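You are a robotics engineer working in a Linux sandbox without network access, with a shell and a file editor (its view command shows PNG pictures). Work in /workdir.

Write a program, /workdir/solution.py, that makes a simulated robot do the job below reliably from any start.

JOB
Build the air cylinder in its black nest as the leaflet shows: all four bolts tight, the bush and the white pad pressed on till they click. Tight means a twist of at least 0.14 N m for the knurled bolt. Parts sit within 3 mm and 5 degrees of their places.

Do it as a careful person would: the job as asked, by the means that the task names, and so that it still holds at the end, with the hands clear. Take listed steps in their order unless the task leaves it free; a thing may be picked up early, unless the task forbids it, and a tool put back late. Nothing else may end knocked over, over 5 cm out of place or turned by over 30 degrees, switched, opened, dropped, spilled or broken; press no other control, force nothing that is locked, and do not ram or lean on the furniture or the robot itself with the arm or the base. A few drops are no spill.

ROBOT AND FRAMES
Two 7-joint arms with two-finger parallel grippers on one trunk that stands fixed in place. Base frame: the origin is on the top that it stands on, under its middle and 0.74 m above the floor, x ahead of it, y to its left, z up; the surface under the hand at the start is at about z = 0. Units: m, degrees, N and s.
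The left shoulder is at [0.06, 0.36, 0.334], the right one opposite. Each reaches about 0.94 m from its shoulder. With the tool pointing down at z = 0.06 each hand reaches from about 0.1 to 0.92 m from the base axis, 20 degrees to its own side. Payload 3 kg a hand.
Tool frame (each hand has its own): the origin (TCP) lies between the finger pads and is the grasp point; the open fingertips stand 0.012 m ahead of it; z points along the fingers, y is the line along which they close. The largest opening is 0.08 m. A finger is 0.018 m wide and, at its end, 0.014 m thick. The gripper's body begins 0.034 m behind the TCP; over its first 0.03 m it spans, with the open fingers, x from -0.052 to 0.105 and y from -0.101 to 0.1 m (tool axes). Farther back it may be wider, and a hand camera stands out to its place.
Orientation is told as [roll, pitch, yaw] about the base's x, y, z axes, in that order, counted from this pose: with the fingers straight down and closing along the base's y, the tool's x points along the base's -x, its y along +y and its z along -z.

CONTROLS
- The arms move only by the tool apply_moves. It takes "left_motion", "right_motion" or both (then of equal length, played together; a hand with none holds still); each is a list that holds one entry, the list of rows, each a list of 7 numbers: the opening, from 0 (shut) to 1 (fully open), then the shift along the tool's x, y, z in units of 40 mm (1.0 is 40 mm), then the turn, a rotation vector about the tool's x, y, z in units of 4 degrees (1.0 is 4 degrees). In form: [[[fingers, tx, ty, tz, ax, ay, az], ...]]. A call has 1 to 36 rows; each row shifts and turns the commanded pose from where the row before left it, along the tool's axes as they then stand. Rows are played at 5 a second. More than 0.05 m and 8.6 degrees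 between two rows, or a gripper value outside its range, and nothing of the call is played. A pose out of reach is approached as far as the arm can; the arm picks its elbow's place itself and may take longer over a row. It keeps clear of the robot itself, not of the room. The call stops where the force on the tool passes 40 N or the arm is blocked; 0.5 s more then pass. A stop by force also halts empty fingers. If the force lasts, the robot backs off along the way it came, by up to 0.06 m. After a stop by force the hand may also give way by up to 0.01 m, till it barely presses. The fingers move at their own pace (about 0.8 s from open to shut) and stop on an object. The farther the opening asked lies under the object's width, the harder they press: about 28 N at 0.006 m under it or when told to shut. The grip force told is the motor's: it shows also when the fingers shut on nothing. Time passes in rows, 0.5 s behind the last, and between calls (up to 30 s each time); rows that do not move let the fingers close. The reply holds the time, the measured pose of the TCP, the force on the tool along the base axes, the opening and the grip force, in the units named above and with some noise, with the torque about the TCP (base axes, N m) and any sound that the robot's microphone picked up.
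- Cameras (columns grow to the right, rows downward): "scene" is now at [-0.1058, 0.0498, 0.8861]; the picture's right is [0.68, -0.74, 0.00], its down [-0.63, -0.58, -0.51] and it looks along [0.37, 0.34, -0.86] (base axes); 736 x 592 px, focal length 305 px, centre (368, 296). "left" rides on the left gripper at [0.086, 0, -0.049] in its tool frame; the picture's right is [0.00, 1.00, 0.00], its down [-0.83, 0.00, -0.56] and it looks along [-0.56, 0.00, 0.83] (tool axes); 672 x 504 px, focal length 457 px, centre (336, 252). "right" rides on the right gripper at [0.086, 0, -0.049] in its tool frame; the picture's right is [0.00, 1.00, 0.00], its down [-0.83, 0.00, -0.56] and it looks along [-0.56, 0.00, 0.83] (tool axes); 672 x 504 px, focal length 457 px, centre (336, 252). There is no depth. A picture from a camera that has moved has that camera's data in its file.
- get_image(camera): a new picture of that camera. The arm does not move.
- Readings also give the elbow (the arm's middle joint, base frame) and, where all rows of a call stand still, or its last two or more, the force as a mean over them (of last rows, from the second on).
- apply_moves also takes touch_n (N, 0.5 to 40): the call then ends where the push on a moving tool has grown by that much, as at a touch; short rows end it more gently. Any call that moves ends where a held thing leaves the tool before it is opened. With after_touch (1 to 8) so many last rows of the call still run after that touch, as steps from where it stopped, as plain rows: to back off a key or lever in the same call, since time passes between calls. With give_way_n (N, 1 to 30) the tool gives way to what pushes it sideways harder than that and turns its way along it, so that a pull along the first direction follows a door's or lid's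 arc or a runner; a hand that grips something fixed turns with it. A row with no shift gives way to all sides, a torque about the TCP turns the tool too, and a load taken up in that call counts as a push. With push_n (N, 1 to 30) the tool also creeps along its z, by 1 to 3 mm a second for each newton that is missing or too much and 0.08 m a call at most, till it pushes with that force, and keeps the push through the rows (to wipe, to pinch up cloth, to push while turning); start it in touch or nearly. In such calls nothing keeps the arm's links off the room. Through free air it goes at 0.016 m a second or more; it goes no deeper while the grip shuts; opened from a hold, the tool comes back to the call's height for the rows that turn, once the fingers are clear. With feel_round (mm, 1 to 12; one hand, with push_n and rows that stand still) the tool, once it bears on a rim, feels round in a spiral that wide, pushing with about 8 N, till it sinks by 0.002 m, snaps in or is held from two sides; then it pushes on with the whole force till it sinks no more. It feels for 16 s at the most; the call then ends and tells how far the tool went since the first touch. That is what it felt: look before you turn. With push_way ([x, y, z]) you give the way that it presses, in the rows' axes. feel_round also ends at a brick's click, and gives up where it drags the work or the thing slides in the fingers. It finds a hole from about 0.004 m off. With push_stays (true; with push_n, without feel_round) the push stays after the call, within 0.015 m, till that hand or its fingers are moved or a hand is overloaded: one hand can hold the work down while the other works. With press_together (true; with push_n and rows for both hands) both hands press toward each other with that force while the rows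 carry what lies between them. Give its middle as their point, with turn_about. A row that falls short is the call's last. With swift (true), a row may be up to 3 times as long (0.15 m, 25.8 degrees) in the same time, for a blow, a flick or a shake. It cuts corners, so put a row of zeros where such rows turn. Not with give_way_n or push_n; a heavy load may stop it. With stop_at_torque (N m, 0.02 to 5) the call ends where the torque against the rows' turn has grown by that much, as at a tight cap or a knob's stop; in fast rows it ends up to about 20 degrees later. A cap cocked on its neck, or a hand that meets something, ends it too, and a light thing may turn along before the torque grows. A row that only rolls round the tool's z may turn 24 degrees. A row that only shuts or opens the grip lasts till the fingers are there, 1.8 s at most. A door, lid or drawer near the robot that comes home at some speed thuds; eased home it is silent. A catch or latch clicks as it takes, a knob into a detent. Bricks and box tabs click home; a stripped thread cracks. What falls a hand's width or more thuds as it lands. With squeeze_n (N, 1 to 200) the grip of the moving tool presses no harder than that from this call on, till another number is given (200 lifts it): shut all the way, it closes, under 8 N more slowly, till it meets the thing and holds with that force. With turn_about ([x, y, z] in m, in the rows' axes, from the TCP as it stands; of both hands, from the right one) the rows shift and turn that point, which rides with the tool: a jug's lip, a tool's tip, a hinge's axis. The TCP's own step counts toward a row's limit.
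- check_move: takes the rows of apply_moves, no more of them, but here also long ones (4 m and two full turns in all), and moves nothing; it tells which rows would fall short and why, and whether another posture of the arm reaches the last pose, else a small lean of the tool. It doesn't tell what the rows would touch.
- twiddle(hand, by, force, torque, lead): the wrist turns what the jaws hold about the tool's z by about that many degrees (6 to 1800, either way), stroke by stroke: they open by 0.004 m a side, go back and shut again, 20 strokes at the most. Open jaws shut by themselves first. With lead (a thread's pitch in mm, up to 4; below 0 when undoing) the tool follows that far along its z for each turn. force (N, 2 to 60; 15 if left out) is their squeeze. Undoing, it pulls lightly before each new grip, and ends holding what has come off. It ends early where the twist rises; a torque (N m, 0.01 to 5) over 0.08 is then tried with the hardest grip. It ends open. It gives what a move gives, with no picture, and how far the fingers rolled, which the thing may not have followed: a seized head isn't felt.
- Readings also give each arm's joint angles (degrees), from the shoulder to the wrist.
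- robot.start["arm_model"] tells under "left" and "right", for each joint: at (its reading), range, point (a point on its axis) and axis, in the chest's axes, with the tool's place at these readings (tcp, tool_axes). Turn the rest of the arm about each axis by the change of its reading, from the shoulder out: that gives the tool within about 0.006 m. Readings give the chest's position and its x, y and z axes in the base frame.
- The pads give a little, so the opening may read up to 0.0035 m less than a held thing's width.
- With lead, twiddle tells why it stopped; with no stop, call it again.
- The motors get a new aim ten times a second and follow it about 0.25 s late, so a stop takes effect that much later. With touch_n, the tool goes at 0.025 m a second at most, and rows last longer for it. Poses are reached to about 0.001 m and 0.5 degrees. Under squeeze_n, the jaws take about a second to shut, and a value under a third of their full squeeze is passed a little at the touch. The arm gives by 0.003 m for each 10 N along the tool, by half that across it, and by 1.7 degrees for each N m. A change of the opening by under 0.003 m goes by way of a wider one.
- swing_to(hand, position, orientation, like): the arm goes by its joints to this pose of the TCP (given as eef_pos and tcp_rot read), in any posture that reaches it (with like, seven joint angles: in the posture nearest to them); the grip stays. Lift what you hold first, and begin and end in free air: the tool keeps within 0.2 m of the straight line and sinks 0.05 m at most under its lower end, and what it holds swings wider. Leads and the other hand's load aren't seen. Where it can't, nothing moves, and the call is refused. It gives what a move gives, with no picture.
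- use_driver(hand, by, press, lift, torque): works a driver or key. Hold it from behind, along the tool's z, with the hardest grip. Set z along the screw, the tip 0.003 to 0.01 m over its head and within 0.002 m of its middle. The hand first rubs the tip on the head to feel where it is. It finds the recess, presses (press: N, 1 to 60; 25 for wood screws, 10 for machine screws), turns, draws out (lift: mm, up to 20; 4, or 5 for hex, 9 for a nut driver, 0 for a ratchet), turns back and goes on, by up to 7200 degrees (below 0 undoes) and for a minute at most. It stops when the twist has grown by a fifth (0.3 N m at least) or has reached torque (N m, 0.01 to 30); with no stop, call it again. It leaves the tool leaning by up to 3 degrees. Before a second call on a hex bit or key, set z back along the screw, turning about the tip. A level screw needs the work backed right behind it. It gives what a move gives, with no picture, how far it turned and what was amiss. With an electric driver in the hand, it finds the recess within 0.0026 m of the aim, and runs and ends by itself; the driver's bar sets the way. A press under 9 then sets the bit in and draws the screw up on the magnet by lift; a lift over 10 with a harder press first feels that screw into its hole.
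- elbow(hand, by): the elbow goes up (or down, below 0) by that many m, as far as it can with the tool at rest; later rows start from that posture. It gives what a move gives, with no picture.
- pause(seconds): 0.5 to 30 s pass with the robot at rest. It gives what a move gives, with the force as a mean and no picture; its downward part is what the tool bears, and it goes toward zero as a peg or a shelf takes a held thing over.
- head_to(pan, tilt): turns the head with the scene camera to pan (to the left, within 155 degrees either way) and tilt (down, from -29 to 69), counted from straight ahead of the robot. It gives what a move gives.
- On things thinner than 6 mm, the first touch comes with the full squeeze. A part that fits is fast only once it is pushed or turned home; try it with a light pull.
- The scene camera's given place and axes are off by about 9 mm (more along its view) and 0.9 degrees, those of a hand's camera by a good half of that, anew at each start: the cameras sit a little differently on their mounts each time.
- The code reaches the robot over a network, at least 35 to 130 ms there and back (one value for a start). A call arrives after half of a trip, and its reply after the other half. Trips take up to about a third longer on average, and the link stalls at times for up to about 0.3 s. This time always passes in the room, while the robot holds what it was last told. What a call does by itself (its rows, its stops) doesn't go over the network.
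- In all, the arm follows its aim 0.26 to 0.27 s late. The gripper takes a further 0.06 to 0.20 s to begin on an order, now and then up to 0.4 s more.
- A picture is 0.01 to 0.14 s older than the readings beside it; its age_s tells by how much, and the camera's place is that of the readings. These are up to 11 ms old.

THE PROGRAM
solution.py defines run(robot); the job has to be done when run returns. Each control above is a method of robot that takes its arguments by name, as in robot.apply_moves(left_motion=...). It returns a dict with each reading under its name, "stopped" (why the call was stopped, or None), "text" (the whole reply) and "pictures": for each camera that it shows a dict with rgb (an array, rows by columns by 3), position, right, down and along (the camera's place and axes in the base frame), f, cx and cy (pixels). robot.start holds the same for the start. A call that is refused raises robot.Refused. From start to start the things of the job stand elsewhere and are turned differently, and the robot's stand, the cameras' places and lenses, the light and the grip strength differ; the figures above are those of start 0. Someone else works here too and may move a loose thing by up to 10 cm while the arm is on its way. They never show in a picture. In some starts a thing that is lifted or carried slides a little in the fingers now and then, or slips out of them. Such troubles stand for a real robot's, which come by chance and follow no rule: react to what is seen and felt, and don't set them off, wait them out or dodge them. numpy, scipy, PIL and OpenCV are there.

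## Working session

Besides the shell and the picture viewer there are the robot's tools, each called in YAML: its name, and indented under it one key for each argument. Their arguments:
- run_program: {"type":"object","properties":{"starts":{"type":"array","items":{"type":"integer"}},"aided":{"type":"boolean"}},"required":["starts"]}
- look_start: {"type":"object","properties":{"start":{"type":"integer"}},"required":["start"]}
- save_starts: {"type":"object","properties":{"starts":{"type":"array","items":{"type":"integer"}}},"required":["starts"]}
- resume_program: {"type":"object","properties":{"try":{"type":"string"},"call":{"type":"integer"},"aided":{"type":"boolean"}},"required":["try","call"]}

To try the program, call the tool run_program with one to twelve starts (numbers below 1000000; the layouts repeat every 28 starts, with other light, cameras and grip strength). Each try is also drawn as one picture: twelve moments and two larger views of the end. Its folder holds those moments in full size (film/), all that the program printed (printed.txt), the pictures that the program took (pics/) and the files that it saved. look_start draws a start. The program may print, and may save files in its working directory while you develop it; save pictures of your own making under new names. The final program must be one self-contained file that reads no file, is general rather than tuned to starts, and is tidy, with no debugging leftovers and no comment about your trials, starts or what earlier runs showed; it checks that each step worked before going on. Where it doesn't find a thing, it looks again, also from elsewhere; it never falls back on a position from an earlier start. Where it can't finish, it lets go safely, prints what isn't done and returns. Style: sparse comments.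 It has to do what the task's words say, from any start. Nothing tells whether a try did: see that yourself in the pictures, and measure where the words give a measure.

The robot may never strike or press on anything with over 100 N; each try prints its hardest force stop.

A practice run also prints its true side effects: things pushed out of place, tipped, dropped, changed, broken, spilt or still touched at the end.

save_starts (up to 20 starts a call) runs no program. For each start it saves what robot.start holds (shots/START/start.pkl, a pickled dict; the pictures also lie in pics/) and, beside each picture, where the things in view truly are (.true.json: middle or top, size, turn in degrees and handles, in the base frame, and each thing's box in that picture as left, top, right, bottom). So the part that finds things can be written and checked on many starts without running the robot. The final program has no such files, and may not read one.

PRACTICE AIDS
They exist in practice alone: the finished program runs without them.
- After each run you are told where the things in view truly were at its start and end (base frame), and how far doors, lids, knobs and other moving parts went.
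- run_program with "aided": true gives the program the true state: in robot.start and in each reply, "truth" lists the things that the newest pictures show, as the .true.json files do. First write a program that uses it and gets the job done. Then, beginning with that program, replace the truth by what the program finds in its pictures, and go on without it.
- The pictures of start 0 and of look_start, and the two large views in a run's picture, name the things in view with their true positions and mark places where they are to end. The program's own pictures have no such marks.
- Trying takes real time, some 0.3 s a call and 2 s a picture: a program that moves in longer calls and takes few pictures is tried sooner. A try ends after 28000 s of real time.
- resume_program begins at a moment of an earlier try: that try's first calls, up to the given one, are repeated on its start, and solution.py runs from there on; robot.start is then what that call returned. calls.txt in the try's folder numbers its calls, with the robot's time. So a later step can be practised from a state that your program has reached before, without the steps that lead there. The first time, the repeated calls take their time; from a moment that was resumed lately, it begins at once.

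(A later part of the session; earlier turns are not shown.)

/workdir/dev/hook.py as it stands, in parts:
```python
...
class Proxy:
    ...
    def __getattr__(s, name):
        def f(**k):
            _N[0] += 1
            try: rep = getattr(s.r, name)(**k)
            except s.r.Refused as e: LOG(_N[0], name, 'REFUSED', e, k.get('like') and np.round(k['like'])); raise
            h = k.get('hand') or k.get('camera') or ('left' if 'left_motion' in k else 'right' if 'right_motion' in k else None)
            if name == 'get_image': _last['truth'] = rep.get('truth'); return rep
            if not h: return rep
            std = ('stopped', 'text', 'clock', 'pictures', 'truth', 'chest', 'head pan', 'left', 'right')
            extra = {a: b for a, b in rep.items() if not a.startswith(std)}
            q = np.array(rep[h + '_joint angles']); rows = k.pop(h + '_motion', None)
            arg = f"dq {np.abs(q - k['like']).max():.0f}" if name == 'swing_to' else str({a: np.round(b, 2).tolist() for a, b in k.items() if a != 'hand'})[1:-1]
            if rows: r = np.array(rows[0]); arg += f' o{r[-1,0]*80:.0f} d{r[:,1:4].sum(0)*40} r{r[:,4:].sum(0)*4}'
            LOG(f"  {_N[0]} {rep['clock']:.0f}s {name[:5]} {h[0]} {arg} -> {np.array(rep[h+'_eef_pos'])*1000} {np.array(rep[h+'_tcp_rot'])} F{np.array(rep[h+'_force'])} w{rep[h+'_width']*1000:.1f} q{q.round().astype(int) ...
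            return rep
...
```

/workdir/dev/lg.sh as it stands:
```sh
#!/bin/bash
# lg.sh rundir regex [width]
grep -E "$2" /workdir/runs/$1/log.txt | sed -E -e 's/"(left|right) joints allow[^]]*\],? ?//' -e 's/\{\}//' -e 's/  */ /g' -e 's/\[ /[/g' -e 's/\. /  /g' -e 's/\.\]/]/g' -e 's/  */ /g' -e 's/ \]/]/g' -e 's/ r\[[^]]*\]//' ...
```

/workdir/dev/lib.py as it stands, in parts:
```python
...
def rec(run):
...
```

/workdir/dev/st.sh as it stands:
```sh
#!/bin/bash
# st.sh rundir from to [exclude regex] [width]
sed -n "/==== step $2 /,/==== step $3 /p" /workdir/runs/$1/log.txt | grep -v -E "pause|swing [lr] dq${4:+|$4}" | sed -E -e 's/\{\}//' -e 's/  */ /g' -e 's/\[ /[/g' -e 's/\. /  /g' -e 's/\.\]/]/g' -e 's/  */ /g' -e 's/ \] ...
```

```bash
cd /workdir && sed -n '/>> tighten/,$p' runs/020_start112/log.txt | grep -v -E "pause|swing" | cut -c1-260 | head -30; sed -n '/>> tighten/,$p' runs/020_start121/log.txt | grep -E "twidd|tighten|fit" | sed -E 's/ q\[[^]]*\]//; s/  */ /g' | cut -c1-260 | head -30
```

```text
>> tighten bolt 1
fit locate [579] bolt [351.4 486.6  24.4] yaw 0.0 lean [0. 0.] moved [ 0.1 -0.2  0. ] c 0.58 TRUE [352. 487.  85.] z[0.024, 0.146] yaw 163.0 tilt 0
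  580 733s apply l  o26 d[0. 0. 0.] r[0. 0. 0.] -> [352.  487.  187.4] [ 0.  0. 45.] F[0.5 0.4 0. ] w25.6 q[-90 -74  75 163  71  79 -28]  
  581 735s apply l 'touch_n': 5 o26 d[ 0.1 -0.2 40. ] r[0. 0. 0.] -> [352.  487.  148.1] [ 0.  0. 45.] F[ 0.2 -0.3 -0.2] w25.6 q[-91 -72  83 164  78  74 -29]  
    err [0.6 0.4 0.7] [ 0.  0. -0.]
  582 741s twidd l 'by': 20, 'force': 15, 'torque': 0.18, 'lead': 1.0 -> [352.1 486.9 148. ] [ 0.   0.  24.9] F[-0.9 -0.1  0.4] w27.9 q[-89 -60  81 164  73  64 -47]  {'fingers rolled': 20.0, 'strokes': 1}
  585 748s twidd l 'by': 40, 'force': 15, 'torque': 0.18, 'lead': 1.0 -> [352.  486.9 147.8] [  0.    0.  -14.9] F[-0.3  0.3  0.2] w27.9 q[-81 -37  71 166  56  43 -77]  {'fingers rolled': 40.0, 'strokes': 1}
  588 758s twidd l 'by': 80, 'force': 15, 'torque': 0.18, 'lead': 1.0 -> [351.1 487.1 147.3] [  0.    0.3 -94.9] F[ 0.7 -0.9  0. ] w27.9 q[ -47  -19   29  170   19   28 -131]  {'fingers rolled': 80.0, 'strokes': 2}
  591 776s twidd l 'by': 160, 'force': 15, 'torque': 0.18, 'lead': 1.0 -> [351.8 486.8 147.9] [   0.    -0.4 -135. ] F[ 0.4  0.2 -0.5] w27.5 q[   0  -19  -30  170  -20   29 -145]  {'fingers rolled': 160.0, 'strokes': 3}
  594 791s twidd l 'by': 360, 'force': 15, 'torque': 0.18, 'lead': 1.0 -> [350.2 488.  149.4] [ -0.5  -0.1 -15.2] F[-1.2  1.6  1. ] w16.8 q[-17 -18  -8 171  -4  28 -36] it has come off its thread and is still held {'heard': 'pop', 'fingers rolled': 60.0, 'stro
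  597 793s apply l  o26 d[ -0.1  -0.3 -38. ] r[0. 0. 0.] -> [349.8 487.4 187.3] [ -0.5  -0.2 -15.3] F[ 0.5 -0.3  0. ] w26.5 q[-18 -26  -8 170  -5  37 -36]  
    err [-0.4 -0.6 -0.1] [-0.  -0.1 -0.1]
  598 795s apply l  o80 d[0. 0. 0.] r[0. 0. 0.] -> [349.9 487.4 187.4] [ -0.5  -0.1 -15.3] F[ 0.3  0.9 -0.9] w79.3 q[-18 -26  -8 170  -5  37 -36]  
>> tighten bolt 2
!! TROUBLE in tighten no arm gets at the bolt
Traceback (most recent call last):
  File "solution.py", line 1632, in run
    try: _run0(Proxy(robot))
         ~~~~~^^^^^^^^^^^^^^
  File "solution.py", line 1559, in run
    job.do(step)
    ~~~~~~^^^^^^
  File "solution.py", line 1621, in _do
    return _do0(s, step)
  File "solution.py", line 1552, in do
    self.tighten(bolt)
    ~~~~~~~~~~~~^^^^^^
  File "solution.py", line 1606, in f
    try: return f0(s, *a, **k)
                ~~^^^^^^^^^^^^
>> tighten bolt 1
fit locate [546] bolt [350.4 286.4 25.3] yaw 0.2 lean [0. 0.] moved [-0.4 -0.5 0. ] c 0.35 TRUE [351. 287. 85.] z[0.024, 0.146] yaw 57.0 tilt 0
 549 684s twidd r 'by': 20, 'force': 15, 'torque': 0.18, 'lead': 1.0 -> [350.2 286.6 148. ] [-0.1 0. 25.1] F[-0.1 -0.9 -0.7] w28.2 {'fingers rolled': 20.0, 'strokes': 1}
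 552 691s twidd r 'by': 40, 'force': 15, 'torque': 0.18, 'lead': 1.0 -> [350.6 286.8 148. ] [ 0. 0. -14.7] F[ 0.1 0. -0.5] w28.2 {'fingers rolled': 40.0, 'strokes': 1}
 555 706s twidd r 'by': 80, 'force': 15, 'torque': 0.18, 'lead': 1.0 -> [352.4 286.7 150.1] [ 0.1 0. -35.1] F[2. 1.9 0.3] w27.6 {'fingers rolled': 80.0, 'strokes': 2}
 558 728s twidd r 'by': 160, 'force': 15, 'torque': 0.18, 'lead': 1.0 -> [351.9 286.7 147.9] [0.4 0. 4.7] F[-0.2 0.9 0.3] w17.1 it has come off its thread and is still held {'heard': 'pop', 'fingers rolled': 140.0, 'strokes': 3}
>> tighten bolt 2
fit locate [568] bolt [308.2 243.7 24.2] yaw 0.2 lean [0. 0.] moved [-0.3 -0.2 0. ] c 0.42 TRUE [308. 244. 85.] z[0.024, 0.146] yaw 94.0 tilt 0
 571 749s twidd r 'by': 20, 'force': 15, 'torque': 0.18, 'lead': 1.0 -> [308.5 244.1 146.9] [ 0.1 -0.1 25. ] F[-0.2 -0.3 -0.1] w28.3 {'fingers rolled': 20.0, 'strokes': 1}
 574 757s twidd r 'by': 40, 'force': 15, 'torque': 0.18, 'lead': 1.0 -> [308.2 244.2 146.8] [ 0. -0.1 -14.7] F[-0.1 1.4 0.3] w28.3 {'fingers rolled': 40.0, 'strokes': 1}
 577 772s twidd r 'by': 80, 'force': 15, 'torque': 0.18, 'lead': 1.0 -> [307.8 243.5 148.3] [ 0.1 -0.3 -34.9] F[ 0. -3.1 1.6] w28.0 {'fingers rolled': 80.0, 'strokes': 2}
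 580 796s twidd r 'by': 160, 'force': 15, 'torque': 0.18, 'lead': 1.0 -> [308.5 243.9 147.4] [ 0. -0.6 -14.9] F[-0.4 -0.1 0.6] w28.2 {'fingers rolled': 160.0, 'strokes': 3}
 583 824s twidd r 'by': 360, 'force': 15, 'torque': 0.18, 'lead': 1.0 -> [304.8 244.2 148.4] [ 0. -0.5 -15.2] F[0.6 0.3 0.1] w28.2 {'fingers rolled': 360.0, 'strokes': 3}
 586 874s twidd r 'by': 720, 'force': 15, 'torque': 0.18, 'lead': 1.0 -> [304.4 244.9 151.4] [ -0.7 -0.1 -15.4] F[-0.3 0.4 0.2] w27.8 {'fingers rolled': 720.0, 'strokes': 5}
 589 940s twidd r 'by': 1800, 'force': 15, 'torque': 0.18, 'lead': 1.0 -> [311.2 244.8 152.6] [ -0.5 1.1 146.6] F[ 0.8 -1.3 -3.1] w26.8 it turns too hard, or the strokes slip, at about 0.13 N m {'fingers rolled': 523.0, 'strokes': 7}
>> tighten bolt 3
fit locate [596] bolt [351. 243.1 24.1] yaw 0.2 lean [0. 0.] moved [-0.3 -0.3 0. ] c 0.41 TRUE [351. 243. 85.] z[0.024, 0.146] yaw -11.0 tilt 0
 599 956s twidd r 'by': 20, 'force': 15, 'torque': 0.18, 'lead': 1.0 -> [351.4 243.5 146.7] [ 0.1 0. 115.1] F[ 0.5 0. -0.5] w28.5 {'fingers rolled': 20.0, 'strokes': 1}
 602 963s twidd r 'by': 40, 'force': 15, 'torque': 0.18, 'lead': 1.0 -> [351.4 243.2 146.7] [ 0.1 0. 75. ] F[-0.7 0.7 0.7] w28.5 {'fingers rolled': 40.0, 'strokes': 1}
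 605 972s twidd r 'by': 80, 'force': 15, 'torque': 0.18, 'lead': 1.0 -> [351.5 243.1 146.4] [ 0.1 0. -5. ] F[-0.9 0.5 0.6] w28.5 {'fingers rolled': 80.0, 'strokes': 2}
 608 989s twidd r 'by': 160, 'force': 15, 'torque': 0.18, 'lead': 1.0 -> [351.3 244.5 146.1] [ 0. 0. -45.2] F[-0.8 0. 0.5] w28.3 {'fingers rolled': 160.0, 'strokes': 2}
 611 1014s twidd r 'by': 360, 'force': 15, 'torque': 0.18, 'lead': 1.0 -> [350.4 243.8 146.9] [ -0.7 0.2 161.6] F[ 0.1 -1.4 -0.4] w0.0 the grip shut on nothing {'fingers rolled': 31.0, 'strokes': 1}
>> tighten bolt 4
fit locate [620] bolt [307.5 286.5 24.7] yaw 0.2 lean [0. 0.] moved [-0.4 -0.1 0. ] c 0.04 TRUE [307. 182. 59.] z[0.039, 0.078] yaw -173.0 tilt 97
 623 1029s twidd r 'by': 20, 'force': 15, 'torque': 0.18, 'lead': 1.0 -> [308.6 286.6 147.4] [ -0.1 0.1 135.3] F[ 0. 0.1 -0.2] w0.2 the jaws are shut, and hold nothing {'fingers rolled': 0.0, 'strokes': 0}
fit locate [633] wiper ring [440.9 351.7 0. ] yaw 0.0 lean [0. 0.] moved [0. 0.4 0. ] c 0.36 TRUE [441. 352. 5.] z[0.0, 0.009] yaw -144.0 tilt 0
fit locate [636] wiper ring [440.9 351.5 0. ] yaw 0.0 lean [0. 0.] moved [-0.1 -0.2 0. ] c 0.34 TRUE [441. 352. 5.] z[0.0, 0.009] yaw -144.0 tilt 0
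fit measure_held [642] wiper ring [440.2 351.1 71.4] yaw 0.2 lean [0.2 0.1] moved [-0.4 -0.4 0.6] c 0.33 TRUE [441. 352. 76.] z[0.072, 0.081] yaw -144.0 tilt 0
fit measure_held [642] wiper ring [440.4 351.2 71.7] yaw 0.2 lean [0.3 0.3] moved [-0.2 -0.2 0.9] c 0.33 TRUE [441. 352. 76.] z[0.072, 0.081] yaw -144.0 tilt 0
fit measure_held [647] wiper ring [330. 266.6 183.4] yaw -127.1 lean [0.1 0.1] moved [0.1 0. 0.1] c 0.31 TRUE [330. 265. 188.] z[0.184, 0.193] yaw 88.0 tilt 0
```

```bash
cd /workdir && dev/st.sh 020_start113 5 7 "err |measure_held" 200 | head -64
```

```text
==== step 5 spring after call 329 real 484 cpu 34
>> take stance spring left rise 70 [468.2 501.1 35.7] [0 18 7.5] q[-14 13 -4 138 -3 47 -8] cost 0.2
 330 apply l o80 -> [335.6 467.4 194.3] [-0.2 30.3 22.5] F[-0.2 0.4 0.2] w79.8 {stops so far: 1, the hardest at 40 N}
fit locate [335] spring [466.7 500.6 0] yaw 0.0 moved [-0.3 -0.3 0] c 0.39 TRUE [467 500 20] z[0.0, 0.04] yaw 68.0 tilt 0
 336 apply l touch_n: 6 o80 d[-12.7 -0.3 40] -> [468.1 500.2 63.9] [0 18.1 7.5] F[-0.9 0 0.5] w79.8 {stops so far: 1, the hardest at 40 N}
fit locate [338] spring [466.7 500.6 0] yaw 0.0 moved [0 0 0] c 0.39 TRUE [467 500 20] z[0.0, 0.04] yaw 68.0 tilt 0
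 339 apply l o34 -> [468 500.1 64] [0.1 18.1 7.5] F[0.9 0.1 -0.2] w33.0 {stops so far: 1, the hardest at 40 N}
 340 apply l touch_n: 6 o34 d[-8.7 0 26.6] -> [468.1 501 39.5] [0 17.9 7.5] F[-0.5 0.3 1.6] w33.0 TOUCH {stops so far: 1, the hardest at 40 N}
!! TROUBLE in take the hand met something above the spring
 341 apply l o34 d[12.4 0 -38] -> [467.4 501.5 77.9] [0 17.8 7.5] F[0.9 -0.5 0] w33.0 {stops so far: 1, the hardest at 40 N}
>> take stance spring left rise 70 [468 500.7 35.7] [0 18 7.5] q[-14 13 -4 138 -3 47 -8] cost 0.2
 342 apply l o80 -> [467.6 501.5 77.7] [0 17.9 7.5] F[-0.7 -0.7 0.2] w80.1 {stops so far: 1, the hardest at 40 N}
fit locate [345] spring [466.8 500.5 0] yaw 0.0 moved [0.1 -0.1 0] c 0.39 TRUE [467 500 20] z[0.0, 0.04] yaw 68.0 tilt 0
 346 apply l touch_n: 6 o80 d[-13 -0.1 39.9] -> [466.9 500.1 63.7] [0 17.9 7.5] F[-0.2 -0.4 -0.3] w80.1 {stops so far: 1, the hardest at 40 N}
fit locate [348] spring [466.9 500.4 0] yaw 0.0 moved [0.1 0 0] c 0.39 TRUE [467 500 20] z[0.0, 0.04] yaw 68.0 tilt 0
 349 apply l o34 d[-0.1 0 0] -> [467.3 500.7 63.7] [0 17.9 7.5] F[0.1 0.4 1.1] w33.9 {stops so far: 1, the hardest at 40 N}
 350 apply l touch_n: 6 o34 d[-8.7 0 26.6] -> [468.1 500.4 38.7] [0 17.9 7.5] F[-0.7 0.1 -0.6] w33.9 TOUCH {stops so far: 1, the hardest at 40 N}
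!! TROUBLE in take the hand met something above the spring
 351 apply l o34 d[12.4 0 -38] -> [467.6 500.4 78.1] [0 17.8 7.5] F[0.8 -0.2 -0.5] w33.9 {stops so far: 1, the hardest at 40 N}
>> take stance spring left rise 70 [468.1 500.6 35.7] [0 18 7.5] q[-14 13 -4 138 -3 47 -8] cost 0.2
 352 apply l o80 -> [467.9 500.4 78] [0 17.9 7.5] F[-0.5 0.3 -0.1] w79.6 {stops so far: 1, the hardest at 40 N}
fit locate [355] spring [466.5 500.7 0] yaw 0.0 moved [-0.5 0.2 0] c 0.41 TRUE [467 500 20] z[0.0, 0.04] yaw 68.0 tilt 0
 356 apply l touch_n: 6 o80 d[-12.6 0.3 40.1] -> [467 500.9 63.9] [0 17.9 7.5] F[-0.3 -0.5 0.8] w79.6 {stops so far: 1, the hardest at 40 N}
fit locate [358] spring [466.8 500.6 0] yaw 0.0 moved [0.3 -0.1 0] c 0.40 TRUE [467 500 20] z[0.0, 0.04] yaw 68.0 tilt 0
 359 apply l o34 d[-0.3 -0.1 -0.1] -> [466.9 500.8 63.9] [0 17.9 7.5] F[0 -0.3 -0.1] w34.2 {stops so far: 1, the hardest at 40 N}
 360 apply l touch_n: 6 o34 d[-8.7 0 26.6] -> [467.8 500.1 36.4] [0 17.7 7.5] F[-1.3 -0.7 1.1] w34.2 {stops so far: 1, the hardest at 40 N}
 361 apply l o0 -> [467.7 500 36.8] [-0.3 18 7.3] F[-1.7 -1.1 2] w21.5 {stops so far: 1, the hardest at 40 N}
 362 apply l o0 d[21.6 0 -66.6] -> [467.4 500.2 104.9] [-0.3 18.1 7.4] F[-0.4 1 -0.5] w21.5 {stops so far: 1, the hardest at 40 N}
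>> put spring stance spring left rise 95 [331.8 466.9 119.7] [0 18 22.5] q[-21 -24 -1 160 0 62 1] cost 0.8
fit locate [370] piston [330.6 466.5 32] yaw -0.0 moved [-0.1 0 0] c 0.48 TRUE [331 466 88] z[0.032, 0.144] yaw 152.0 tilt 0
 371 apply l o0 d[1.3 0.1 0.4] -> [330.7 466.9 214.7] [0.1 19.3 22.5] F[-0.7 0.4 0] w21.5 {stops so far: 1, the hardest at 40 N}
 372 apply l o0 d[-7.8 0 22.3] -> [331 467.3 190.5] [0.1 19.3 22.5] F[0.2 0.1 0.3] w21.5 {stops so far: 1, the hardest at 40 N}
fit locate [374] piston [330.7 466.2 32] yaw -0.0 moved [0.1 -0.2 0] c 0.46 TRUE [331 466 88] z[0.032, 0.144] yaw 152.0 tilt 0
 375 apply l o0 d[0 -0.3 0] -> [331 467.3 190.7] [0.1 19.3 22.5] F[0.8 0.3 -1] w21.5 {stops so far: 1, the hardest at 40 N}
 376 apply l o0 d[-1 0 2.8] -> [331 467.3 187.6] [0.1 19.3 22.5] F[0.4 0 -0.8] w21.5 {stops so far: 1, the hardest at 40 N}
 377 apply l touch_n: 6 o0 d[-21.1 -0.1 60.4] -> [329.3 466.4 124.6] [0.1 19.3 22.5] F[0.5 -0.3 0.2] w21.5 {stops so far: 1, the hardest at 40 N}
 380 apply l o29 -> [329.3 466.4 124.7] [0.1 19.3 22.5] F[-0.1 0.3 -0.1] w29.0 {stops so far: 1, the hardest at 40 N}
 381 apply l o29 d[29.9 0.1 -85.6] -> [330.7 465.6 214.2] [0.1 19.2 22.5] F[-0.7 -0.2 0] w29.0 {stops so far: 1, the hardest at 40 N}
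 382 apply l o80 -> [330.8 465.5 214.2] [0.1 19.3 22.5] F[0.6 0.4 0.1] w79.9 {stops so far: 1, the hardest at 40 N}
fit put [384] spring [330.5 466.2 53] yaw -0.0 moved [-0.2 0 -2] c 0.19 TRUE [327 465 75] z[0.055, 0.095] yaw 84.0 tilt 0
==== step 6 front head after call 384 real 562 cpu 40
>> take stance front head left rise 70 [342.4 607.3 24.1] [0 30 13.1] q[-29 13 -7 141 -12 55 -14] cost 0.4
 385 apply l o80 -> [330.8 465.5 214.2] [0.1 19.3 22.5] F[-0.5 -0.4 0.3] w79.9 {stops so far: 1, the hardest at 40 N}
fit locate [391] front head [339.7 605.9 0] yaw 13.0 moved [0.2 -0.7 0] c 0.51 TRUE [339 606 11] z[0.0, 0.022] yaw -167.0 tilt 0
 392 apply l touch_n: 6 o80 d[-23 -0.8 39.8] -> [343 606.6 48.2] [-0.1 30 13.3] F[-0.1 0 0.8] w79.9 {stops so far: 1, the hardest at 40 N}
fit locate [394] front head [339.2 606 0] yaw 13.0 moved [-0.6 0.1 0] c 0.47 TRUE [339 606 11] z[0.0, 0.022] yaw -167.0 tilt 0
 395 apply l o70 d[0.5 0.2 0.3] -> [342.3 606.2 48.5] [0 29.9 13] F[0.5 -0.3 -0.6] w69.7 {stops so far: 1, the hardest at 40 N}
 396 apply l touch_n: 6 o70 d[-12 0 20.8] -> [342.6 607.3 23.7] [0 30 13] F[0 -0.7 0] w69.7 {stops so far: 1, the hardest at 40 N}
 397 apply l o0 -> [342.5 607.3 23.6] [-0.1 30 12.9] F[1.1 0.2 -0.1] w57.8 {stops so far: 1, the hardest at 40 N}
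 398 apply l o0 d[35 0 -60.6] -> [341.7 605.7 93.4] [-0.1 30 12.9] F[0.3 -0.2 -2.1] w57.8 {stops so far: 1, the hardest at 40 N}
>> put front head stance front head left rise 89 [333.4 466.2 114.1] [0 30 0] q[-15 -15 -2 153 -9 70 -11] cost 1.2
!! TROUBLE in put the front head is not in the fingers
>> search front head [458.4 608.4 289.5] yaw 2.6 lean [-23.6 -9.4]
 404 apply l o80 -> [452.4 604.7 311.5] [7.5 4.6 6.7] F[-0.5 0.2 0] w79.6 {stops so far: 1, the hardest at 40 N}
 408 apply l o80 -> [399.1 575.2 227.6] [0.2 7.9 30] F[-0.3 0 0.1] w79.6 {stops so far: 1, the hardest at 40 N}
 412 apply l o80 -> [453.7 543.9 227] [0 7.9 90] F[0.2 -0.1 -0.4] w79.6 {stops so far: 1, the hardest at 40 N}
fit <genexpr> [407, 411, 416] front head [472.1 631 0] yaw 81.1 moved [0.8 -0.5 0] c 0.45 TRUE [472 631 11] z[0.0, 0.022] yaw 171.0 tilt 0
Traceback (most recent call last):
 File "solution.py", line 1632, in run
 try: _run0(Proxy(robot))
 ~~~~~^^^^^^^^^^^^^^
 File "solution.py", line 1559, in run
 job.do(step)
 ~~~~~~^^^^^^
```

```bash
cd /workdir && for r in 112 118 121; do grep -E "====|END" runs/020_start$r/log.txt | awk '{printf "%s ", $(NF-2)}'; echo; done; dev/lg.sh 020_start118 "passed|40 N|blocked|heard" 300 | head; dev/lg.sh 020_start121 "heard|feel_round" 300 | head;  dev/lg.sh 020_start112 "heard|feel_round" 300 | head
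```

```text
75 196 256 316 367 436 483 549 669 753 841 916 END 
89 195 260 350 424 527 581 646 770 856 923 986 2315 END 
90 159 201 251 304 350 419 513 630 701 777 843 1877 1927 END 
 86 115s swing l dq 12 -> [607.8 510.2 248.7] [40.8 -13.7 -25.9] F[-0.3 -0.4 -1.4] w77.0 stopped (left hand): the force on the tool passed its limit at 40 N (the readings are from after the stop); th {stops so far: 1, the hardest at 40 N}
 87 117s apply l o80 d[0 0 0] -> [607.9 510.4 249] [40.9 -13.7 -25.8] F[0.6 0.3 -0.1] w80.3 {stops so far: 1, the hardest at 40 N}
 88 119s swing l dq 29 -> [449.6 349.3 153.8] [21.8 -12.1 -66.3] F[0 0.5 -0.2] w80.3 {stops so far: 1, the hardest at 40 N}
 89 121s swing l dq 2 -> [427.2 418.5 174.7] [21.9 -18.5 -61.3] F[0.1 0.2 0.2] w80.3 {stops so far: 1, the hardest at 40 N}
 90 122s swing l dq 3 -> [391.9 471.9 189.5] [22.9 -25.2 -56.5] F[-0.3 -0.2 0.2] w80.3 {stops so far: 1, the hardest at 40 N}
 91 123s swing l dq 3 -> [351.4 507.5 198.9] [24.7 -32.5 -52.4] F[0.3 0 -0.1] w80.3 {stops so far: 1, the hardest at 40 N}
 92 124s swing l dq 3 -> [334.1 497.8 162.4] [17.9 -23.3 -52.9] F[-0.3 0.3 -0.2] w80.3 {stops so far: 1, the hardest at 40 N}
 93 125s swing l dq 2 -> [312.1 495.8 133.1] [12.6 -13.3 -53.9] F[1 0.2 0] w80.3 {stops so far: 1, the hardest at 40 N}
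 94 126s swing l dq 2 -> [286.9 500.5 112] [7.6 -3.2 -56.2] F[0.4 0.5 -0.9] w80.3 {stops so far: 1, the hardest at 40 N}
 95 128s swing l dq 0 -> [262.3 513.4 99.1] [3.8 7.3 -58.8] F[0.1 -0.5 0.8] w80.3 {stops so far: 1, the hardest at 40 N}
 382 462s apply r touch_n: 6 o0 d[0.2 -0.1 54] -> [331.3 266.7 125.1] [0 -0.3 22.8] F[0.2 0.3 1.2] w22.8 TOUCH {heard: snap}
 558 728s twidd r by: 160, force: 15, torque: 0.18, lead: 1.0 -> [351.9 286.7 147.9] [0.4 0 4.7] F[-0.2 0.9 0.3] w17.1 it has come off its thread and is still held {heard: pop, fingers rolled: 140.0, strokes: 3}
 114 150s apply l push_n: 10, feel_round: 3 o0 d[0 0 0] -> [331.2 464.9 32] [0 0 0.3] F[0.5 -0.3 1.8] w57.7 stopped in row 5 (left hand): it sank and bears again, or is held from two sides; the commanded pose is now th {the left tool went since the first touch: [-0.0005, -0.0004, 0.0]}
 202 252s apply l push_n: 10, feel_round: 3 o0 d[0 0 0] -> [331.3 463.5 88.2] [1.2 18 25] F[-1.4 0.5 1.3] w37.4 stopped in row 5 (left hand): it sank and bears again, or is held from two sides; the commanded pose is now th {the left tool went since the first touch: [0.001, -0.0023, 0.0003]}
 381 465s apply l touch_n: 6 o0 d[-16.4 0 51.5] -> [333 466.4 126.4] [-0.1 17.5 22.4] F[-0.9 0.2 0.5] w23.0 TOUCH {heard: snap}
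 594 791s twidd l by: 360, force: 15, torque: 0.18, lead: 1.0 -> [350.2 488 149.4] [-0.5 -0.1 -15.2] F[-1.2 1.6 1] w16.8 it has come off its thread and is still held {heard: pop, fingers rolled: 60.0, strokes: 2}
```

```bash
cd /workdir && sed -i "s/std = ('stopped',/std = ('stop', 'stopped',/" dev/hook.py; for f in runs/020_*/log.txt; do sed -i -E "s/\{'stops so far[^}]*\}//" $f; done; Q=1 dev/lg.sh 020_start118 "^  (8[2-6]) |>> take stance rear" 200; echo; Q=1 dev/lg.sh 020_start113 "40 N|^  (39[89]|40[0-3]) " 220; n=$(grep "40 N" runs/020_start113/log.txt | head -1 | awk '{print $1}'); grep -B8 "40 N" runs/020_start113/log.txt | sed -E 's/  */ /g' | cut -c1-200 | head -10; grep -E "^ *(85|86)\b" runs/020_start118/calls.txt | cut -c1-400
```

```text
>> take stance rear head left rise 70 [239.4 530.4 25.7] [0 18 -62.2] q[45 29 -82 157 -145 -20 49] cost 2.9
 82 110s swing l dq 1 -> [415.1 467.5 676.4] [8.7 -20.6 12] F[0.4 0.2 -0.1] w79.7 q[4 -37 -9 108 -17 90 7] 
 83 112s swing l dq 2 -> [528.7 535.3 574] [23.3 -23.3 10.9] F[-0.1 -0.5 -0.2] w79.7 q[10 -25 -18 116 -34 69 15] 
 84 113s swing l dq 0 -> [603.4 552.9 450.6] [37.4 -22.9 -1.8] F[0.5 -0.1 0.4] w79.7 q[17 -13 -28 124 -53 49 23] 
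 85 114s swing l dq 9 -> [623.7 529.2 308] [43.1 -17.2 -18.6] F[-0.1 0.1 -0.2] w79.7 q[14 0 -29 131 -71 29 32] 
 86 115s swing l dq 12 -> [607.8 510.2 248.7] [40.8 -13.7 -25.9] F[-0.3 -0.4 -1.4] w77.0 q[20 4 -36 135 -78 20 34] stopped (left hand): the force on the tool passed its limit at 40 N (the readings are
>> take stance rear head left rise 70 [239.4 530.4 25.7] [0 18 -62.2] q[45 29 -82 157 -145 -20 49] cost 2.9

 189 240s apply l o32 d[0 0 0] -> [331.5 467.4 45] [0 5 45] F[-0.9 0.2 1.9] w35.5 q[77 52 -74 162 88 54 -33] stopped in row 1 (left hand): the force on the tool passed its limit at 40 N (the readings are from after the 
 398 497s apply l o0 d[35 0 -60.6] -> [341.7 605.7 93.4] [-0.1 30 12.9] F[0.3 -0.2 -2.1] w57.8 q[-27 13 -9 142 -12 54 -14] 
 401 499s swing l dq 0 -> [341.1 579 110.7] [-0.3 33.1 14.2] F[0.2 -0.5 -1.4] w57.8 q[-25 10 -8 142 -10 60 -12] 
 402 500s swing l dq 2 -> [407.5 597.8 201.8] [2.9 18.6 10.6] F[-0.2 0.1 -1.4] w57.8 q[-24 -1 -7 139 -11 59 -14] 
 403 501s swing l dq 0 -> [452.1 604.7 312.1] [7.5 4.6 6.7] F[0.1 -1.5 0.1] w50.5 q[-26 -12 -3 136 -11 59 -17] {heard: thud, stops so far: 1, the hardest at 40 N}
 184 236s apply l o0 d[-1.9 0.1 -0.2] r[ 0. -1.2 0. ] -> [331.6 468.3 54.6] [-0.1 5.1 44.8] F[-2.1 0. -0.3] w24.2 q[ 78 52 -77 163 86 54 -33] 
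 err [-0. 1.2 0.2] [-0.1 -0. -0.3] foot [330.2 467. 39.2]
 185 237s apply l o0 d[-0.4 -0. 4.9] r[0. 0. 0.] -> [331.7 467.5 49.5] [-0.1 5.1 44.9] F[0.1 0.6 0.9] w24.2 q[ 77 52 -75 162 87 54 -33] 
 err [0.1 0.4 0.1] [-0.1 -0. -0.2] foot [330.3 466.2 34.1]
 186 238s apply l 'touch_n': 6 o0 d[-0.5 -0. 5.4] r[0. 0. 0.] -> [331.7 467.4 45. ] [ 0. 5.1 44.9] F[-0.4 -1.2 3.9] w24.2 q[ 77 52 -74 162 88 54 -33] 
 err [0.1 0.3 1. ] [-0.1 0. -0.2] foot [330.3 466.1 29.6]
fit measure_held [188] cushion ring [330.2 466.4 30. ] yaw -112.5 lean [-0.1 -0.1] moved [ 0. 0. -0.] c 0.59 TRUE [332. 467. 33.] z[0.028, 0.038] yaw -117.0 tilt 1
fit measure_held [188] cushion ring [330.2 466.4 30. ] yaw -112.5 lean [-0.2 -0.1] moved [ 0. 0. -0.] c 0.59 TRUE [332. 467. 33.] z[0.028, 0.038] yaw -117.0 tilt 1
 189 240s apply l o32 d[0. 0. 0.] r[0. 0. 0.] -> [331.5 467.4 45. ] [ 0. 5. 45.] F[-0.9 0.2 1.9] w35.5 q[ 77 52 -74 162 88 54 -33] stopped in row 1 (left hand): the force on the tool passed its limit 
--
85 114.3 s swing_to
86 115.4 s swing_to
```

View /workdir/runs/020_start113/film.png

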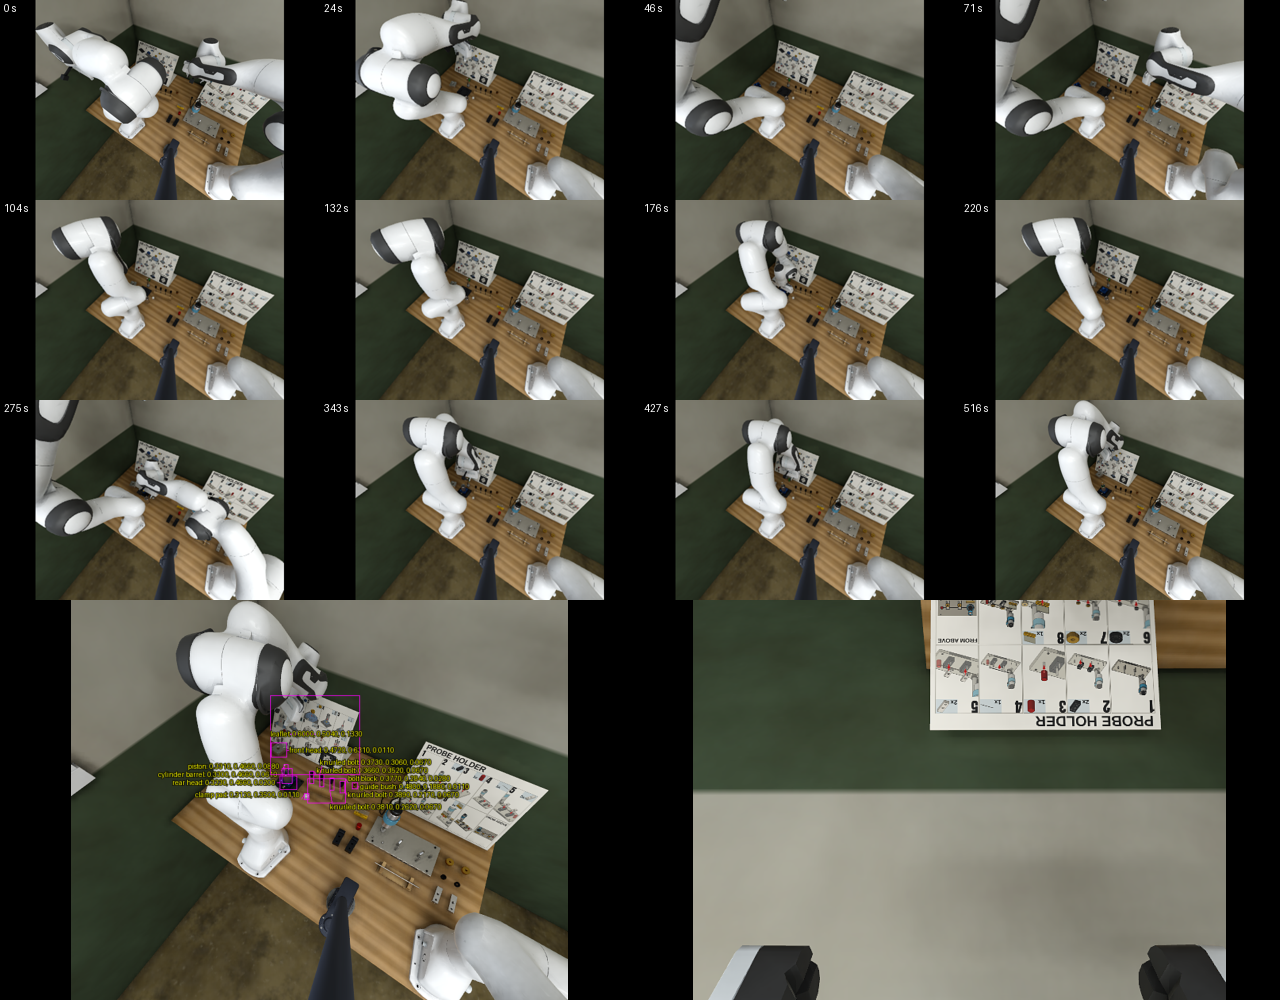

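```bash
cd /workdir && dev/st.sh 020_start112 0 1 "err " 210 | sed -n '/>> put/,$p' | head -20; dev/st.sh 020_start112 2 3 "err " 210 | sed -n '/>> put/,$p' | tail -14
```

```text
>> put rear head stance rear head left rise 45 [329.4 465.3 32] [0 0 0] q[-48 18 33 146 153 -22 -170] cost 2.3
fit measure_held [104] rear head [327.8 465.7 53.2] yaw -0.2 lean [-0.2 -0.2] moved [-0.1 0 -0.1] c 0.47 TRUE [320 466 65] z[0.053, 0.077] yaw -90.0 tilt 0
fit measure_held [104] rear head [327.8 465.7 53.2] yaw -0.2 lean [-0.2 -0.2] moved [-0.1 0 -0.1] c 0.47 TRUE [320 466 65] z[0.053, 0.077] yaw -90.0 tilt 0
fit locate [104] nest [330.1 464.9 0] yaw 0.2 moved [0.7 -0.4 0] c 0.41 
 105 apply l o0 d[-2.3 -0.4 0] -> [331.2 464.9 77.2] [0.1 -0.1 -0.1] F[-0.3 -0.4 -2.9] w57.7 
 106 apply l o0 d[0 0 28.1] -> [331.1 464.5 49] [-0.1 -0.1 0.1] F[-0.1 0 -2.3] w57.7 
fit measure_held [108] rear head [329.9 464.4 25.2] yaw -0.1 lean [-0.2 0] moved [0 0 0] c 0.48 TRUE [322 464 37] z[0.025, 0.049] yaw -90.0 tilt 0
fit measure_held [108] rear head [329.9 464.4 25.2] yaw -0.1 lean [-0.2 0] moved [0 0 0] c 0.48 TRUE [322 464 37] z[0.025, 0.049] yaw -90.0 tilt 0
fit locate [108] nest [330.2 465.2 0] yaw 0.1 moved [0.1 0.2 0] c 0.41 
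 109 apply l o0 d[-0.1 0.2 0] -> [331.1 464.4 49.1] [-0.1 -0.1 0.1] F[0.5 -0.4 -1.4] w57.7 
 110 apply l o0 d[0 0 3] -> [331.9 465.3 46.1] [-0.1 -0.1 0] F[-0.2 0 -2.2] w57.7 
 111 apply l touch_n: 6 o0 d[0 0 20] -> [331.6 464.7 39.5] [-0.1 -0.1 0] F[-0.1 -0.3 -1.6] w57.7 TOUCH 
fit measure_held [113] rear head [330.5 465.3 15.4] yaw 0.0 lean [-0.1 0] moved [0 0 0] c 0.48 TRUE [323 465 27] z[0.015, 0.039] yaw -90.0 tilt 0
fit measure_held [113] rear head [330.5 465.3 15.4] yaw 0.0 lean [-0.1 0] moved [0 0 0] c 0.48 TRUE [323 465 27] z[0.015, 0.039] yaw -90.0 tilt 0
 114 apply l push_n: 10, feel_round: 3 o0 -> [331.2 464.9 32] [0 0 0.3] F[0.5 -0.3 1.8] w57.7 stopped in row 5 (left hand): it sank and bears again, or is held from two sides; the commanded pose is now th {the 
 115 apply l o66 -> [331.2 464.9 32] [0 0 0.4] F[-0.5 -0.1 0] w66.0 
 116 apply l o66 d[0 0 -45] -> [331.2 465.1 77.3] [0.1 0 0.4] F[1.3 1.3 -0.3] w66.0 
 117 apply l o80 -> [331.3 465.1 76.7] [0 0 0.4] F[0.3 -0.2 -0.5] w79.9 
fit put [119] rear head [329.6 464.9 8.3] yaw 0.1 moved [-0.6 -0.3 0.3] c 0.53 TRUE [322 465 20] z[0.008, 0.032] yaw -90.0 tilt 0
fit locate [119] rear head [329.8 464.9 8] yaw 0.3 moved [-0.4 -0.2 0] c 0.52 TRUE [322 465 20] z[0.008, 0.032] yaw -90.0 tilt 0
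fit measure_held [196] barrel [329.8 465.5 38.7] yaw -14.5 lean [-0.1 -0.1] moved [0 0 -0.1] c 0.68 TRUE [330 466 74] z[0.039, 0.109] yaw 159.0 tilt 0
fit locate [196] rear head [330.1 465.4 8] yaw 0.0 moved [-0.1 -0.2 0] c 0.55 TRUE [323 466 20] z[0.008, 0.032] yaw -90.0 tilt 0
 197 apply l o0 d[0.2 -0.1 0.1] -> [329.5 465.2 100.8] [0 17.8 22.9] F[-0.1 0.7 -0.4] w37.4 
 198 apply l o0 d[-0.9 0 2.8] -> [329.7 465.3 97.5] [0 17.8 22.9] F[-0.8 -0.1 -0.3] w37.4 
 199 apply l touch_n: 6 o0 d[-4.9 0 15.2] -> [330 466 92] [0 17.8 22.9] F[0.9 -0.8 0] w37.4 TOUCH 
fit measure_held [201] barrel [330.4 465.9 30] yaw -14.6 lean [-0.1 0] moved [0 0 0] c 0.67 TRUE [330 466 65] z[0.03, 0.1] yaw 159.0 tilt 0
fit measure_held [201] barrel [330.4 465.9 30] yaw -14.6 lean [-0.1 0] moved [0 0 0] c 0.67 TRUE [330 466 65] z[0.03, 0.1] yaw 159.0 tilt 0
 202 apply l push_n: 10, feel_round: 3 o0 -> [331.3 463.5 88.2] [1.2 18 25] F[-1.4 0.5 1.3] w37.4 stopped in row 5 (left hand): it sank and bears again, or is held from two sides; the commanded pose is now th {
 203 apply l o45 -> [331.3 463.5 88.2] [1.2 18 25] F[1.1 0.7 0.6] w45.3 
 204 apply l o45 d[12.5 0.8 -38.5] -> [331.1 462.6 128.1] [1.2 17.9 25] F[0.8 0.4 0.7] w45.3 
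 205 apply l o80 -> [331.1 462.7 128] [1.2 18 25] F[-1.1 0.1 0.4] w79.5 
fit put [207] barrel [330.6 464.8 25.9] yaw 0.0 moved [0.5 -0.6 -0.1] c 0.58 TRUE [330 465 61] z[0.026, 0.096] yaw 161.0 tilt 0
fit locate [207] barrel [330.5 464.8 26] yaw 0.0 moved [0.4 -0.6 0] c 0.58 TRUE [330 465 61] z[0.026, 0.096] yaw 161.0 tilt 0
==== step 3 piston after call 207 real 316 cpu 23
```

```bash
cd /workdir && head -12 dev/e2.py dev/e3.py dev/e4.py dev/e5.py dev/e6.py | cut -c1-170; cat dev/e7.py | cut -c1-200
```

```text
==> dev/e2.py <==
CAM_ALONG = np.array([-0.5623, 0, 0.8269])
def view(L, target, dist, yaw, pitch, roll=0):
    R = rot(roll, pitch, yaw)
    c = np.array(target) - dist * (R @ CAM_ALONG)
    p = c - R @ CAM_P
    L.go(p, R)
    e0 = (L.p - p) * 1000
    L.take(L.r.pause(seconds=0.5)); e1 = (L.p - p) * 1000
    L.take(L.r.pause(seconds=0.5)); e2 = (L.p - p) * 1000
    print('view', yaw, pitch, p.round(3), e0.round(1), e1.round(1), e2.round(1), L.rep['left_tcp_rot'], L.rep['left_joint angles'])

def run(robot):

==> dev/e3.py <==
def run(robot):
    log = open('log.txt', 'w')
    L = Arm(robot, 'left'); Rr = Arm(robot, 'right')
    def chk(a):
        print(a.h, a.p, a.rep['stopped'], a.rep[a.h + '_joint angles'], [l for l in a.rep['text'].split('\n') if 'reach' in l], file=log)
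    Rr.go([Rr.p[0], Rr.p[1], 0.45]); chk(Rr)
    Rr.go([0.40, -0.40, 0.45]); chk(Rr)
    L.go([L.p[0], L.p[1], 0.42]); chk(L)
    k = 0
    for c, o in [((0.26, 0.66, 0.48), (0, 34, 0)), ((0.30, 0.46, 0.48), (0, 34, 0)), ((0.30, 0.24, 0.48), (0, 34, 0)), ((0.28, 0.04, 0.48), (0, 34, 0)),
                 ((0.33, 0.16, 0.44), (0, 5, 60)), ((0.36, 0.32, 0.40), (0, 30, 90)), ((0.42, 0.36, 0.42), (0, 48, 0)), ((0.36, 0.40, 0.40), (0, 30, -90)), ((0.33, 0.58, 
        L.cam_to(c, rot(*o)); chk(L); L.take(robot.pause(seconds=0.5)); r = L.shot(f'a{k:02d}'); pickle.dump(L.rep, open(f'r{k:02d}.pkl', 'wb')); k += 1

==> dev/e4.py <==
def run(robot):
    log = open('log.txt', 'w')
    L = Arm(robot, 'left')
    std = set(robot.start.keys()) | {'truth', 'pictures'}
    def chk(tag, a=L):
        print(tag, a.rep['clock'], a.p, a.rep[a.h + '_tcp_rot'], a.f, a.rep['stopped'], a.rep[a.h + '_joint angles'], {k: v for k, v in a.rep.items() if k not in std and 
    p0 = L.p.copy()
    for step, turn in ((0.04, 8), (0.04, 8), (0.049, 8.5), (0.02, 4)):
        R = rot(0, 34, 0)
        L.go(np.array((0.26, 0.66, 0.48)) - R @ CAM_P, R, step, turn); chk(f'out {step}')
        L.go(p0, rot(), step, turn); chk(f'back {step}')
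    def swing(p, R, want):

==> dev/e5.py <==
import pickle, time
def run(robot):
    log = open('log.txt', 'w'); t0 = time.time()
    rep = robot.start
    tr = {t['name']: t for t in rep['truth']}
    def wood_edge(p):
        Y, X = np.meshgrid(np.arange(0.4, 1.0, .004), np.arange(0.0, .6, .004))
        q = (np.stack([X, Y, 0 * X], -1) - p['position']) @ np.array([p['right'], p['down'], p['along']]).T
        uv = (q[..., :2] / np.maximum(q[..., 2:], 1e-3) * p['f'] + [p['cx'], p['cy']]).astype(np.float32)
        r, g, b = np.moveaxis(cv2.remap(cv2.GaussianBlur(p['rgb'], (0, 0), 1), uv[..., 0], uv[..., 1], 1).astype(float), -1, 0)
        w = (r > 1.15 * g) & (g > 1.15 * b) & (r > 25)
        ys = Y[0][w.sum(0) >= 5]

==> dev/e6.py <==
def run(robot):
    log = open('log.txt', 'w')
    rep = robot.apply_moves(right_motion=[[[1, .4, 0, -.7, 0, 0, 0]] * 4], left_motion=[[[1, 0, 0, -.5, 0, 0, 0]] * 4])
    h = 'right'
    A=[19, -34, 3, 111, 0, 94, 22]; B=[0, -75, 0, 125, 0, 110, 0]
    for q in [A,B,A,[0,-45,0,125,0,100,0],[0,-60,0,130,0,100,0],[0,-75,0,140,0,100,0],B,[0,-45,0,125,0,100,0],B,[0,-30,0,125,0,85,0],B,[0,-30,0,125,0,85,0],[0,-45,0,100,0
        q = np.array(q, float); p, R = tool_pose(h, q)
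        try:
            rep = robot.swing_to(hand=h, position=p.tolist(), orientation=Rotation.from_matrix(R @ DOWN).as_euler('xyz', degrees=True).tolist(), like=q.tolist())
            print('ok', q, p.round(3), own_gap(arm_balls(h, q)).round(3), rep['right_joint angles'], rep['stopped'], file=log)
        except robot.Refused as ex:
            print('refused', q, p.round(3), own_gap(arm_balls(h, q)).round(3), ex, file=log)
def _do(s, step):
    if step is not STEPS[0]: return
    pickle.dump(_dump(s), open('state0.pkl', 'wb'))
    seen=set()
    for part in list(s.loose)+[s.built['nest']]:
        if part.kind in seen: continue
        seen.add(part.kind); views=[]
        for pitches,d in (((-10,-22,0),(.11,.13,.16,.2)),((22,34,45),(.12,.14,.17,.2)),((5,12,60),(.115,.14,.17,.2))):
            for dist in d:
                o=[(s.viewpoint('left',e:=part.middle-(dist+max(part.size-.02,0))*(tool_axes(y,p)@CAMERA_AXES)[:,2],y,p),e) for y in range(-180,180,20) for p in pitches]
                o=[x for x in o if np.isfinite(x[0][0]) and tool_pose('left',x[0][1])[0][2]>.035 and all(norm(x[1]-v.eye)>.05 for v in views)]
                if o: break
            if not o: continue
            try: s.swing('left',min(o,key=lambda x:x[0][0])[0][1]); views.append(s.look('left'))
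            except Trouble as e: LOG(e)
        fit(part,views,level(3*MM,3*part.shape.bodies[0].half.any()),s.others(part))
Job.do=_do
```

```bash
cd /workdir && cat > /tmp/t.py <<'E'
exec(open('/workdir/dev/lib.py').read())
V,F,L=rec('020_start112')
for t in V.raw[V.ids[-1]][6]:
    if t['name'] in('knurled bolt','guide bush','leaflet'): print(t)
print([ (i,[(t['centre'][2],t['yaw']) for t in V.raw[i][6] if t['name']=='knurled bolt' and t['centre'][0]>.34 and t['centre'][1]>.48]) for i in V.ids[-6:]])
E
OMP_NUM_THREADS=1 python /tmp/t.py; grep -E "twidd|tighten" runs/020_start118/log.txt | sed -E 's/ q\[[^]]*\]//; s/  */ /g' | cut -c1-260 | head -12; tail -3 runs/020_start112/calls.txt; grep -n -B1 -m1 ">> tighten" runs/020_start1{12,21,18}/log.txt | cut -c1-120
```

```text
{'name': 'guide bush', 'centre': [0.337, 0.464, 0.112], 'size': [0.024, 0.024, 0.021], 'yaw': -3.0, 'tilt': 4, 'foot_top_z': [0.101, 0.124]}
{'name': 'knurled bolt', 'centre': [0.313, 0.486, 0.088], 'size': [0.018, 0.018, 0.122], 'yaw': 128.0, 'tilt': 4, 'foot_top_z': [0.027, 0.15]}
{'name': 'knurled bolt', 'centre': [0.313, 0.443, 0.088], 'size': [0.018, 0.018, 0.122], 'yaw': 118.0, 'tilt': 4, 'foot_top_z': [0.026, 0.15]}
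{'name': 'knurled bolt', 'centre': [0.356, 0.443, 0.085], 'size': [0.018, 0.018, 0.122], 'yaw': 132.0, 'tilt': 4, 'foot_top_z': [0.024, 0.147]}
{'name': 'knurled bolt', 'centre': [0.356, 0.486, 0.085], 'size': [0.018, 0.018, 0.122], 'yaw': 169.0, 'tilt': 4, 'foot_top_z': [0.023, 0.146]}
{'name': 'leaflet', 'centre': [0.587, 0.552, 0.133], 'size': [0.42, 0.193, 0.265], 'yaw': -91.0, 'tilt': 0, 'foot_top_z': [0.0, 0.265]}
[(579, [(0.085, 163.0)]), (584, [(0.085, 143.0)]), (587, [(0.085, 103.0)]), (590, [(0.085, 23.0)]), (593, [(0.084, -136.0)]), (596, [(0.085, 169.0)])]
>> tighten bolt 1
 645 847s twidd r 'by': 20, 'force': 15, 'torque': 0.18, 'lead': 1.0 -> [352.3 386.4 145.3] [-0.1 0.1 25. ] F[ 0.5 -0.9 0.1] w28.3 
 648 854s twidd r 'by': 40, 'force': 15, 'torque': 0.18, 'lead': 1.0 -> [352.3 386.1 145. ] [ -0.1 0.1 -15.1] F[-0.8 -0.4 -0.3] w28.3 
 651 869s twidd r 'by': 80, 'force': 15, 'torque': 0.18, 'lead': 1.0 -> [352.6 386.6 145.5] [ -0.1 0.1 -35.1] F[1.8 3.6 0.9] w28.0 
 654 897s twidd r 'by': 160, 'force': 15, 'torque': 0.18, 'lead': 1.0 -> [353. 386.5 146.2] [ 0.4 0.4 25.1] F[0. 0.9 0. ] w17.1 it has come off its thread and is still held {'heard': 'pop', 'stops so far': '1, the hardest at 40 N', 'fingers rolled': 120.0, 'st
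>> tighten bolt 2
 668 920s twidd r 'by': 20, 'force': 15, 'torque': 0.18, 'lead': 1.0 -> [307.5 343.6 143.8] [ -0.2 0.1 -154.9] F[0. 0.1 0.4] w28.3 
 671 927s twidd r 'by': 40, 'force': 15, 'torque': 0.18, 'lead': 1.0 -> [307.4 344. 143.6] [ -0.1 0.1 165. ] F[-0.3 -0.3 0.2] w28.6 
 674 936s twidd r 'by': 80, 'force': 15, 'torque': 0.18, 'lead': 1.0 -> [307.3 343.5 142.9] [-0.1 0. 84.8] F[-0.2 -0.2 0. ] w28.3 
 677 954s twidd r 'by': 160, 'force': 15, 'torque': 0.18, 'lead': 1.0 -> [308.3 343.7 144.6] [ 0. 0.1 45.1] F[ 0.6 -0.4 -0.7] w28.2 
 680 983s twidd r 'by': 360, 'force': 15, 'torque': 0.18, 'lead': 1.0 -> [308.6 343.1 147. ] [ 0.3 0.5 44.8] F[ 0. 0. -0.9] w28.2 
 683 1040s twidd r 'by': 720, 'force': 15, 'torque': 0.18, 'lead': 1.0 -> [310. 344.2 146.3] [ 0.6 0.4 44.6] F[ 0.4 0.3 -0.5] w28.1 
596 792.2 s get_image
597 793.2 s apply_moves
598 794.8 s apply_moves
runs/020_start112/log.txt-705-fit locate [570] bolt [308.6 487.   23.5] yaw 0.0 lean [0. 0.] moved [0.2 0.6 0. ] c 0.58 
runs/020_start112/log.txt:706:>> tighten bolt 1
--
runs/020_start121/log.txt-673-fit locate [542] bolt [307.9 286.5  24.7] yaw 0.2 lean [0. 0.] moved [-0.9 -0.1  0. ] c 0.
runs/020_start121/log.txt:674:>> tighten bolt 1
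--
runs/020_start118/log.txt-771-fit locate [638] bolt [308.8 386.2  23.3] yaw 0.0 lean [0. 0.] moved [0.4 0.3 0. ] c 0.45 
runs/020_start118/log.txt:772:>> tighten bolt 1
```

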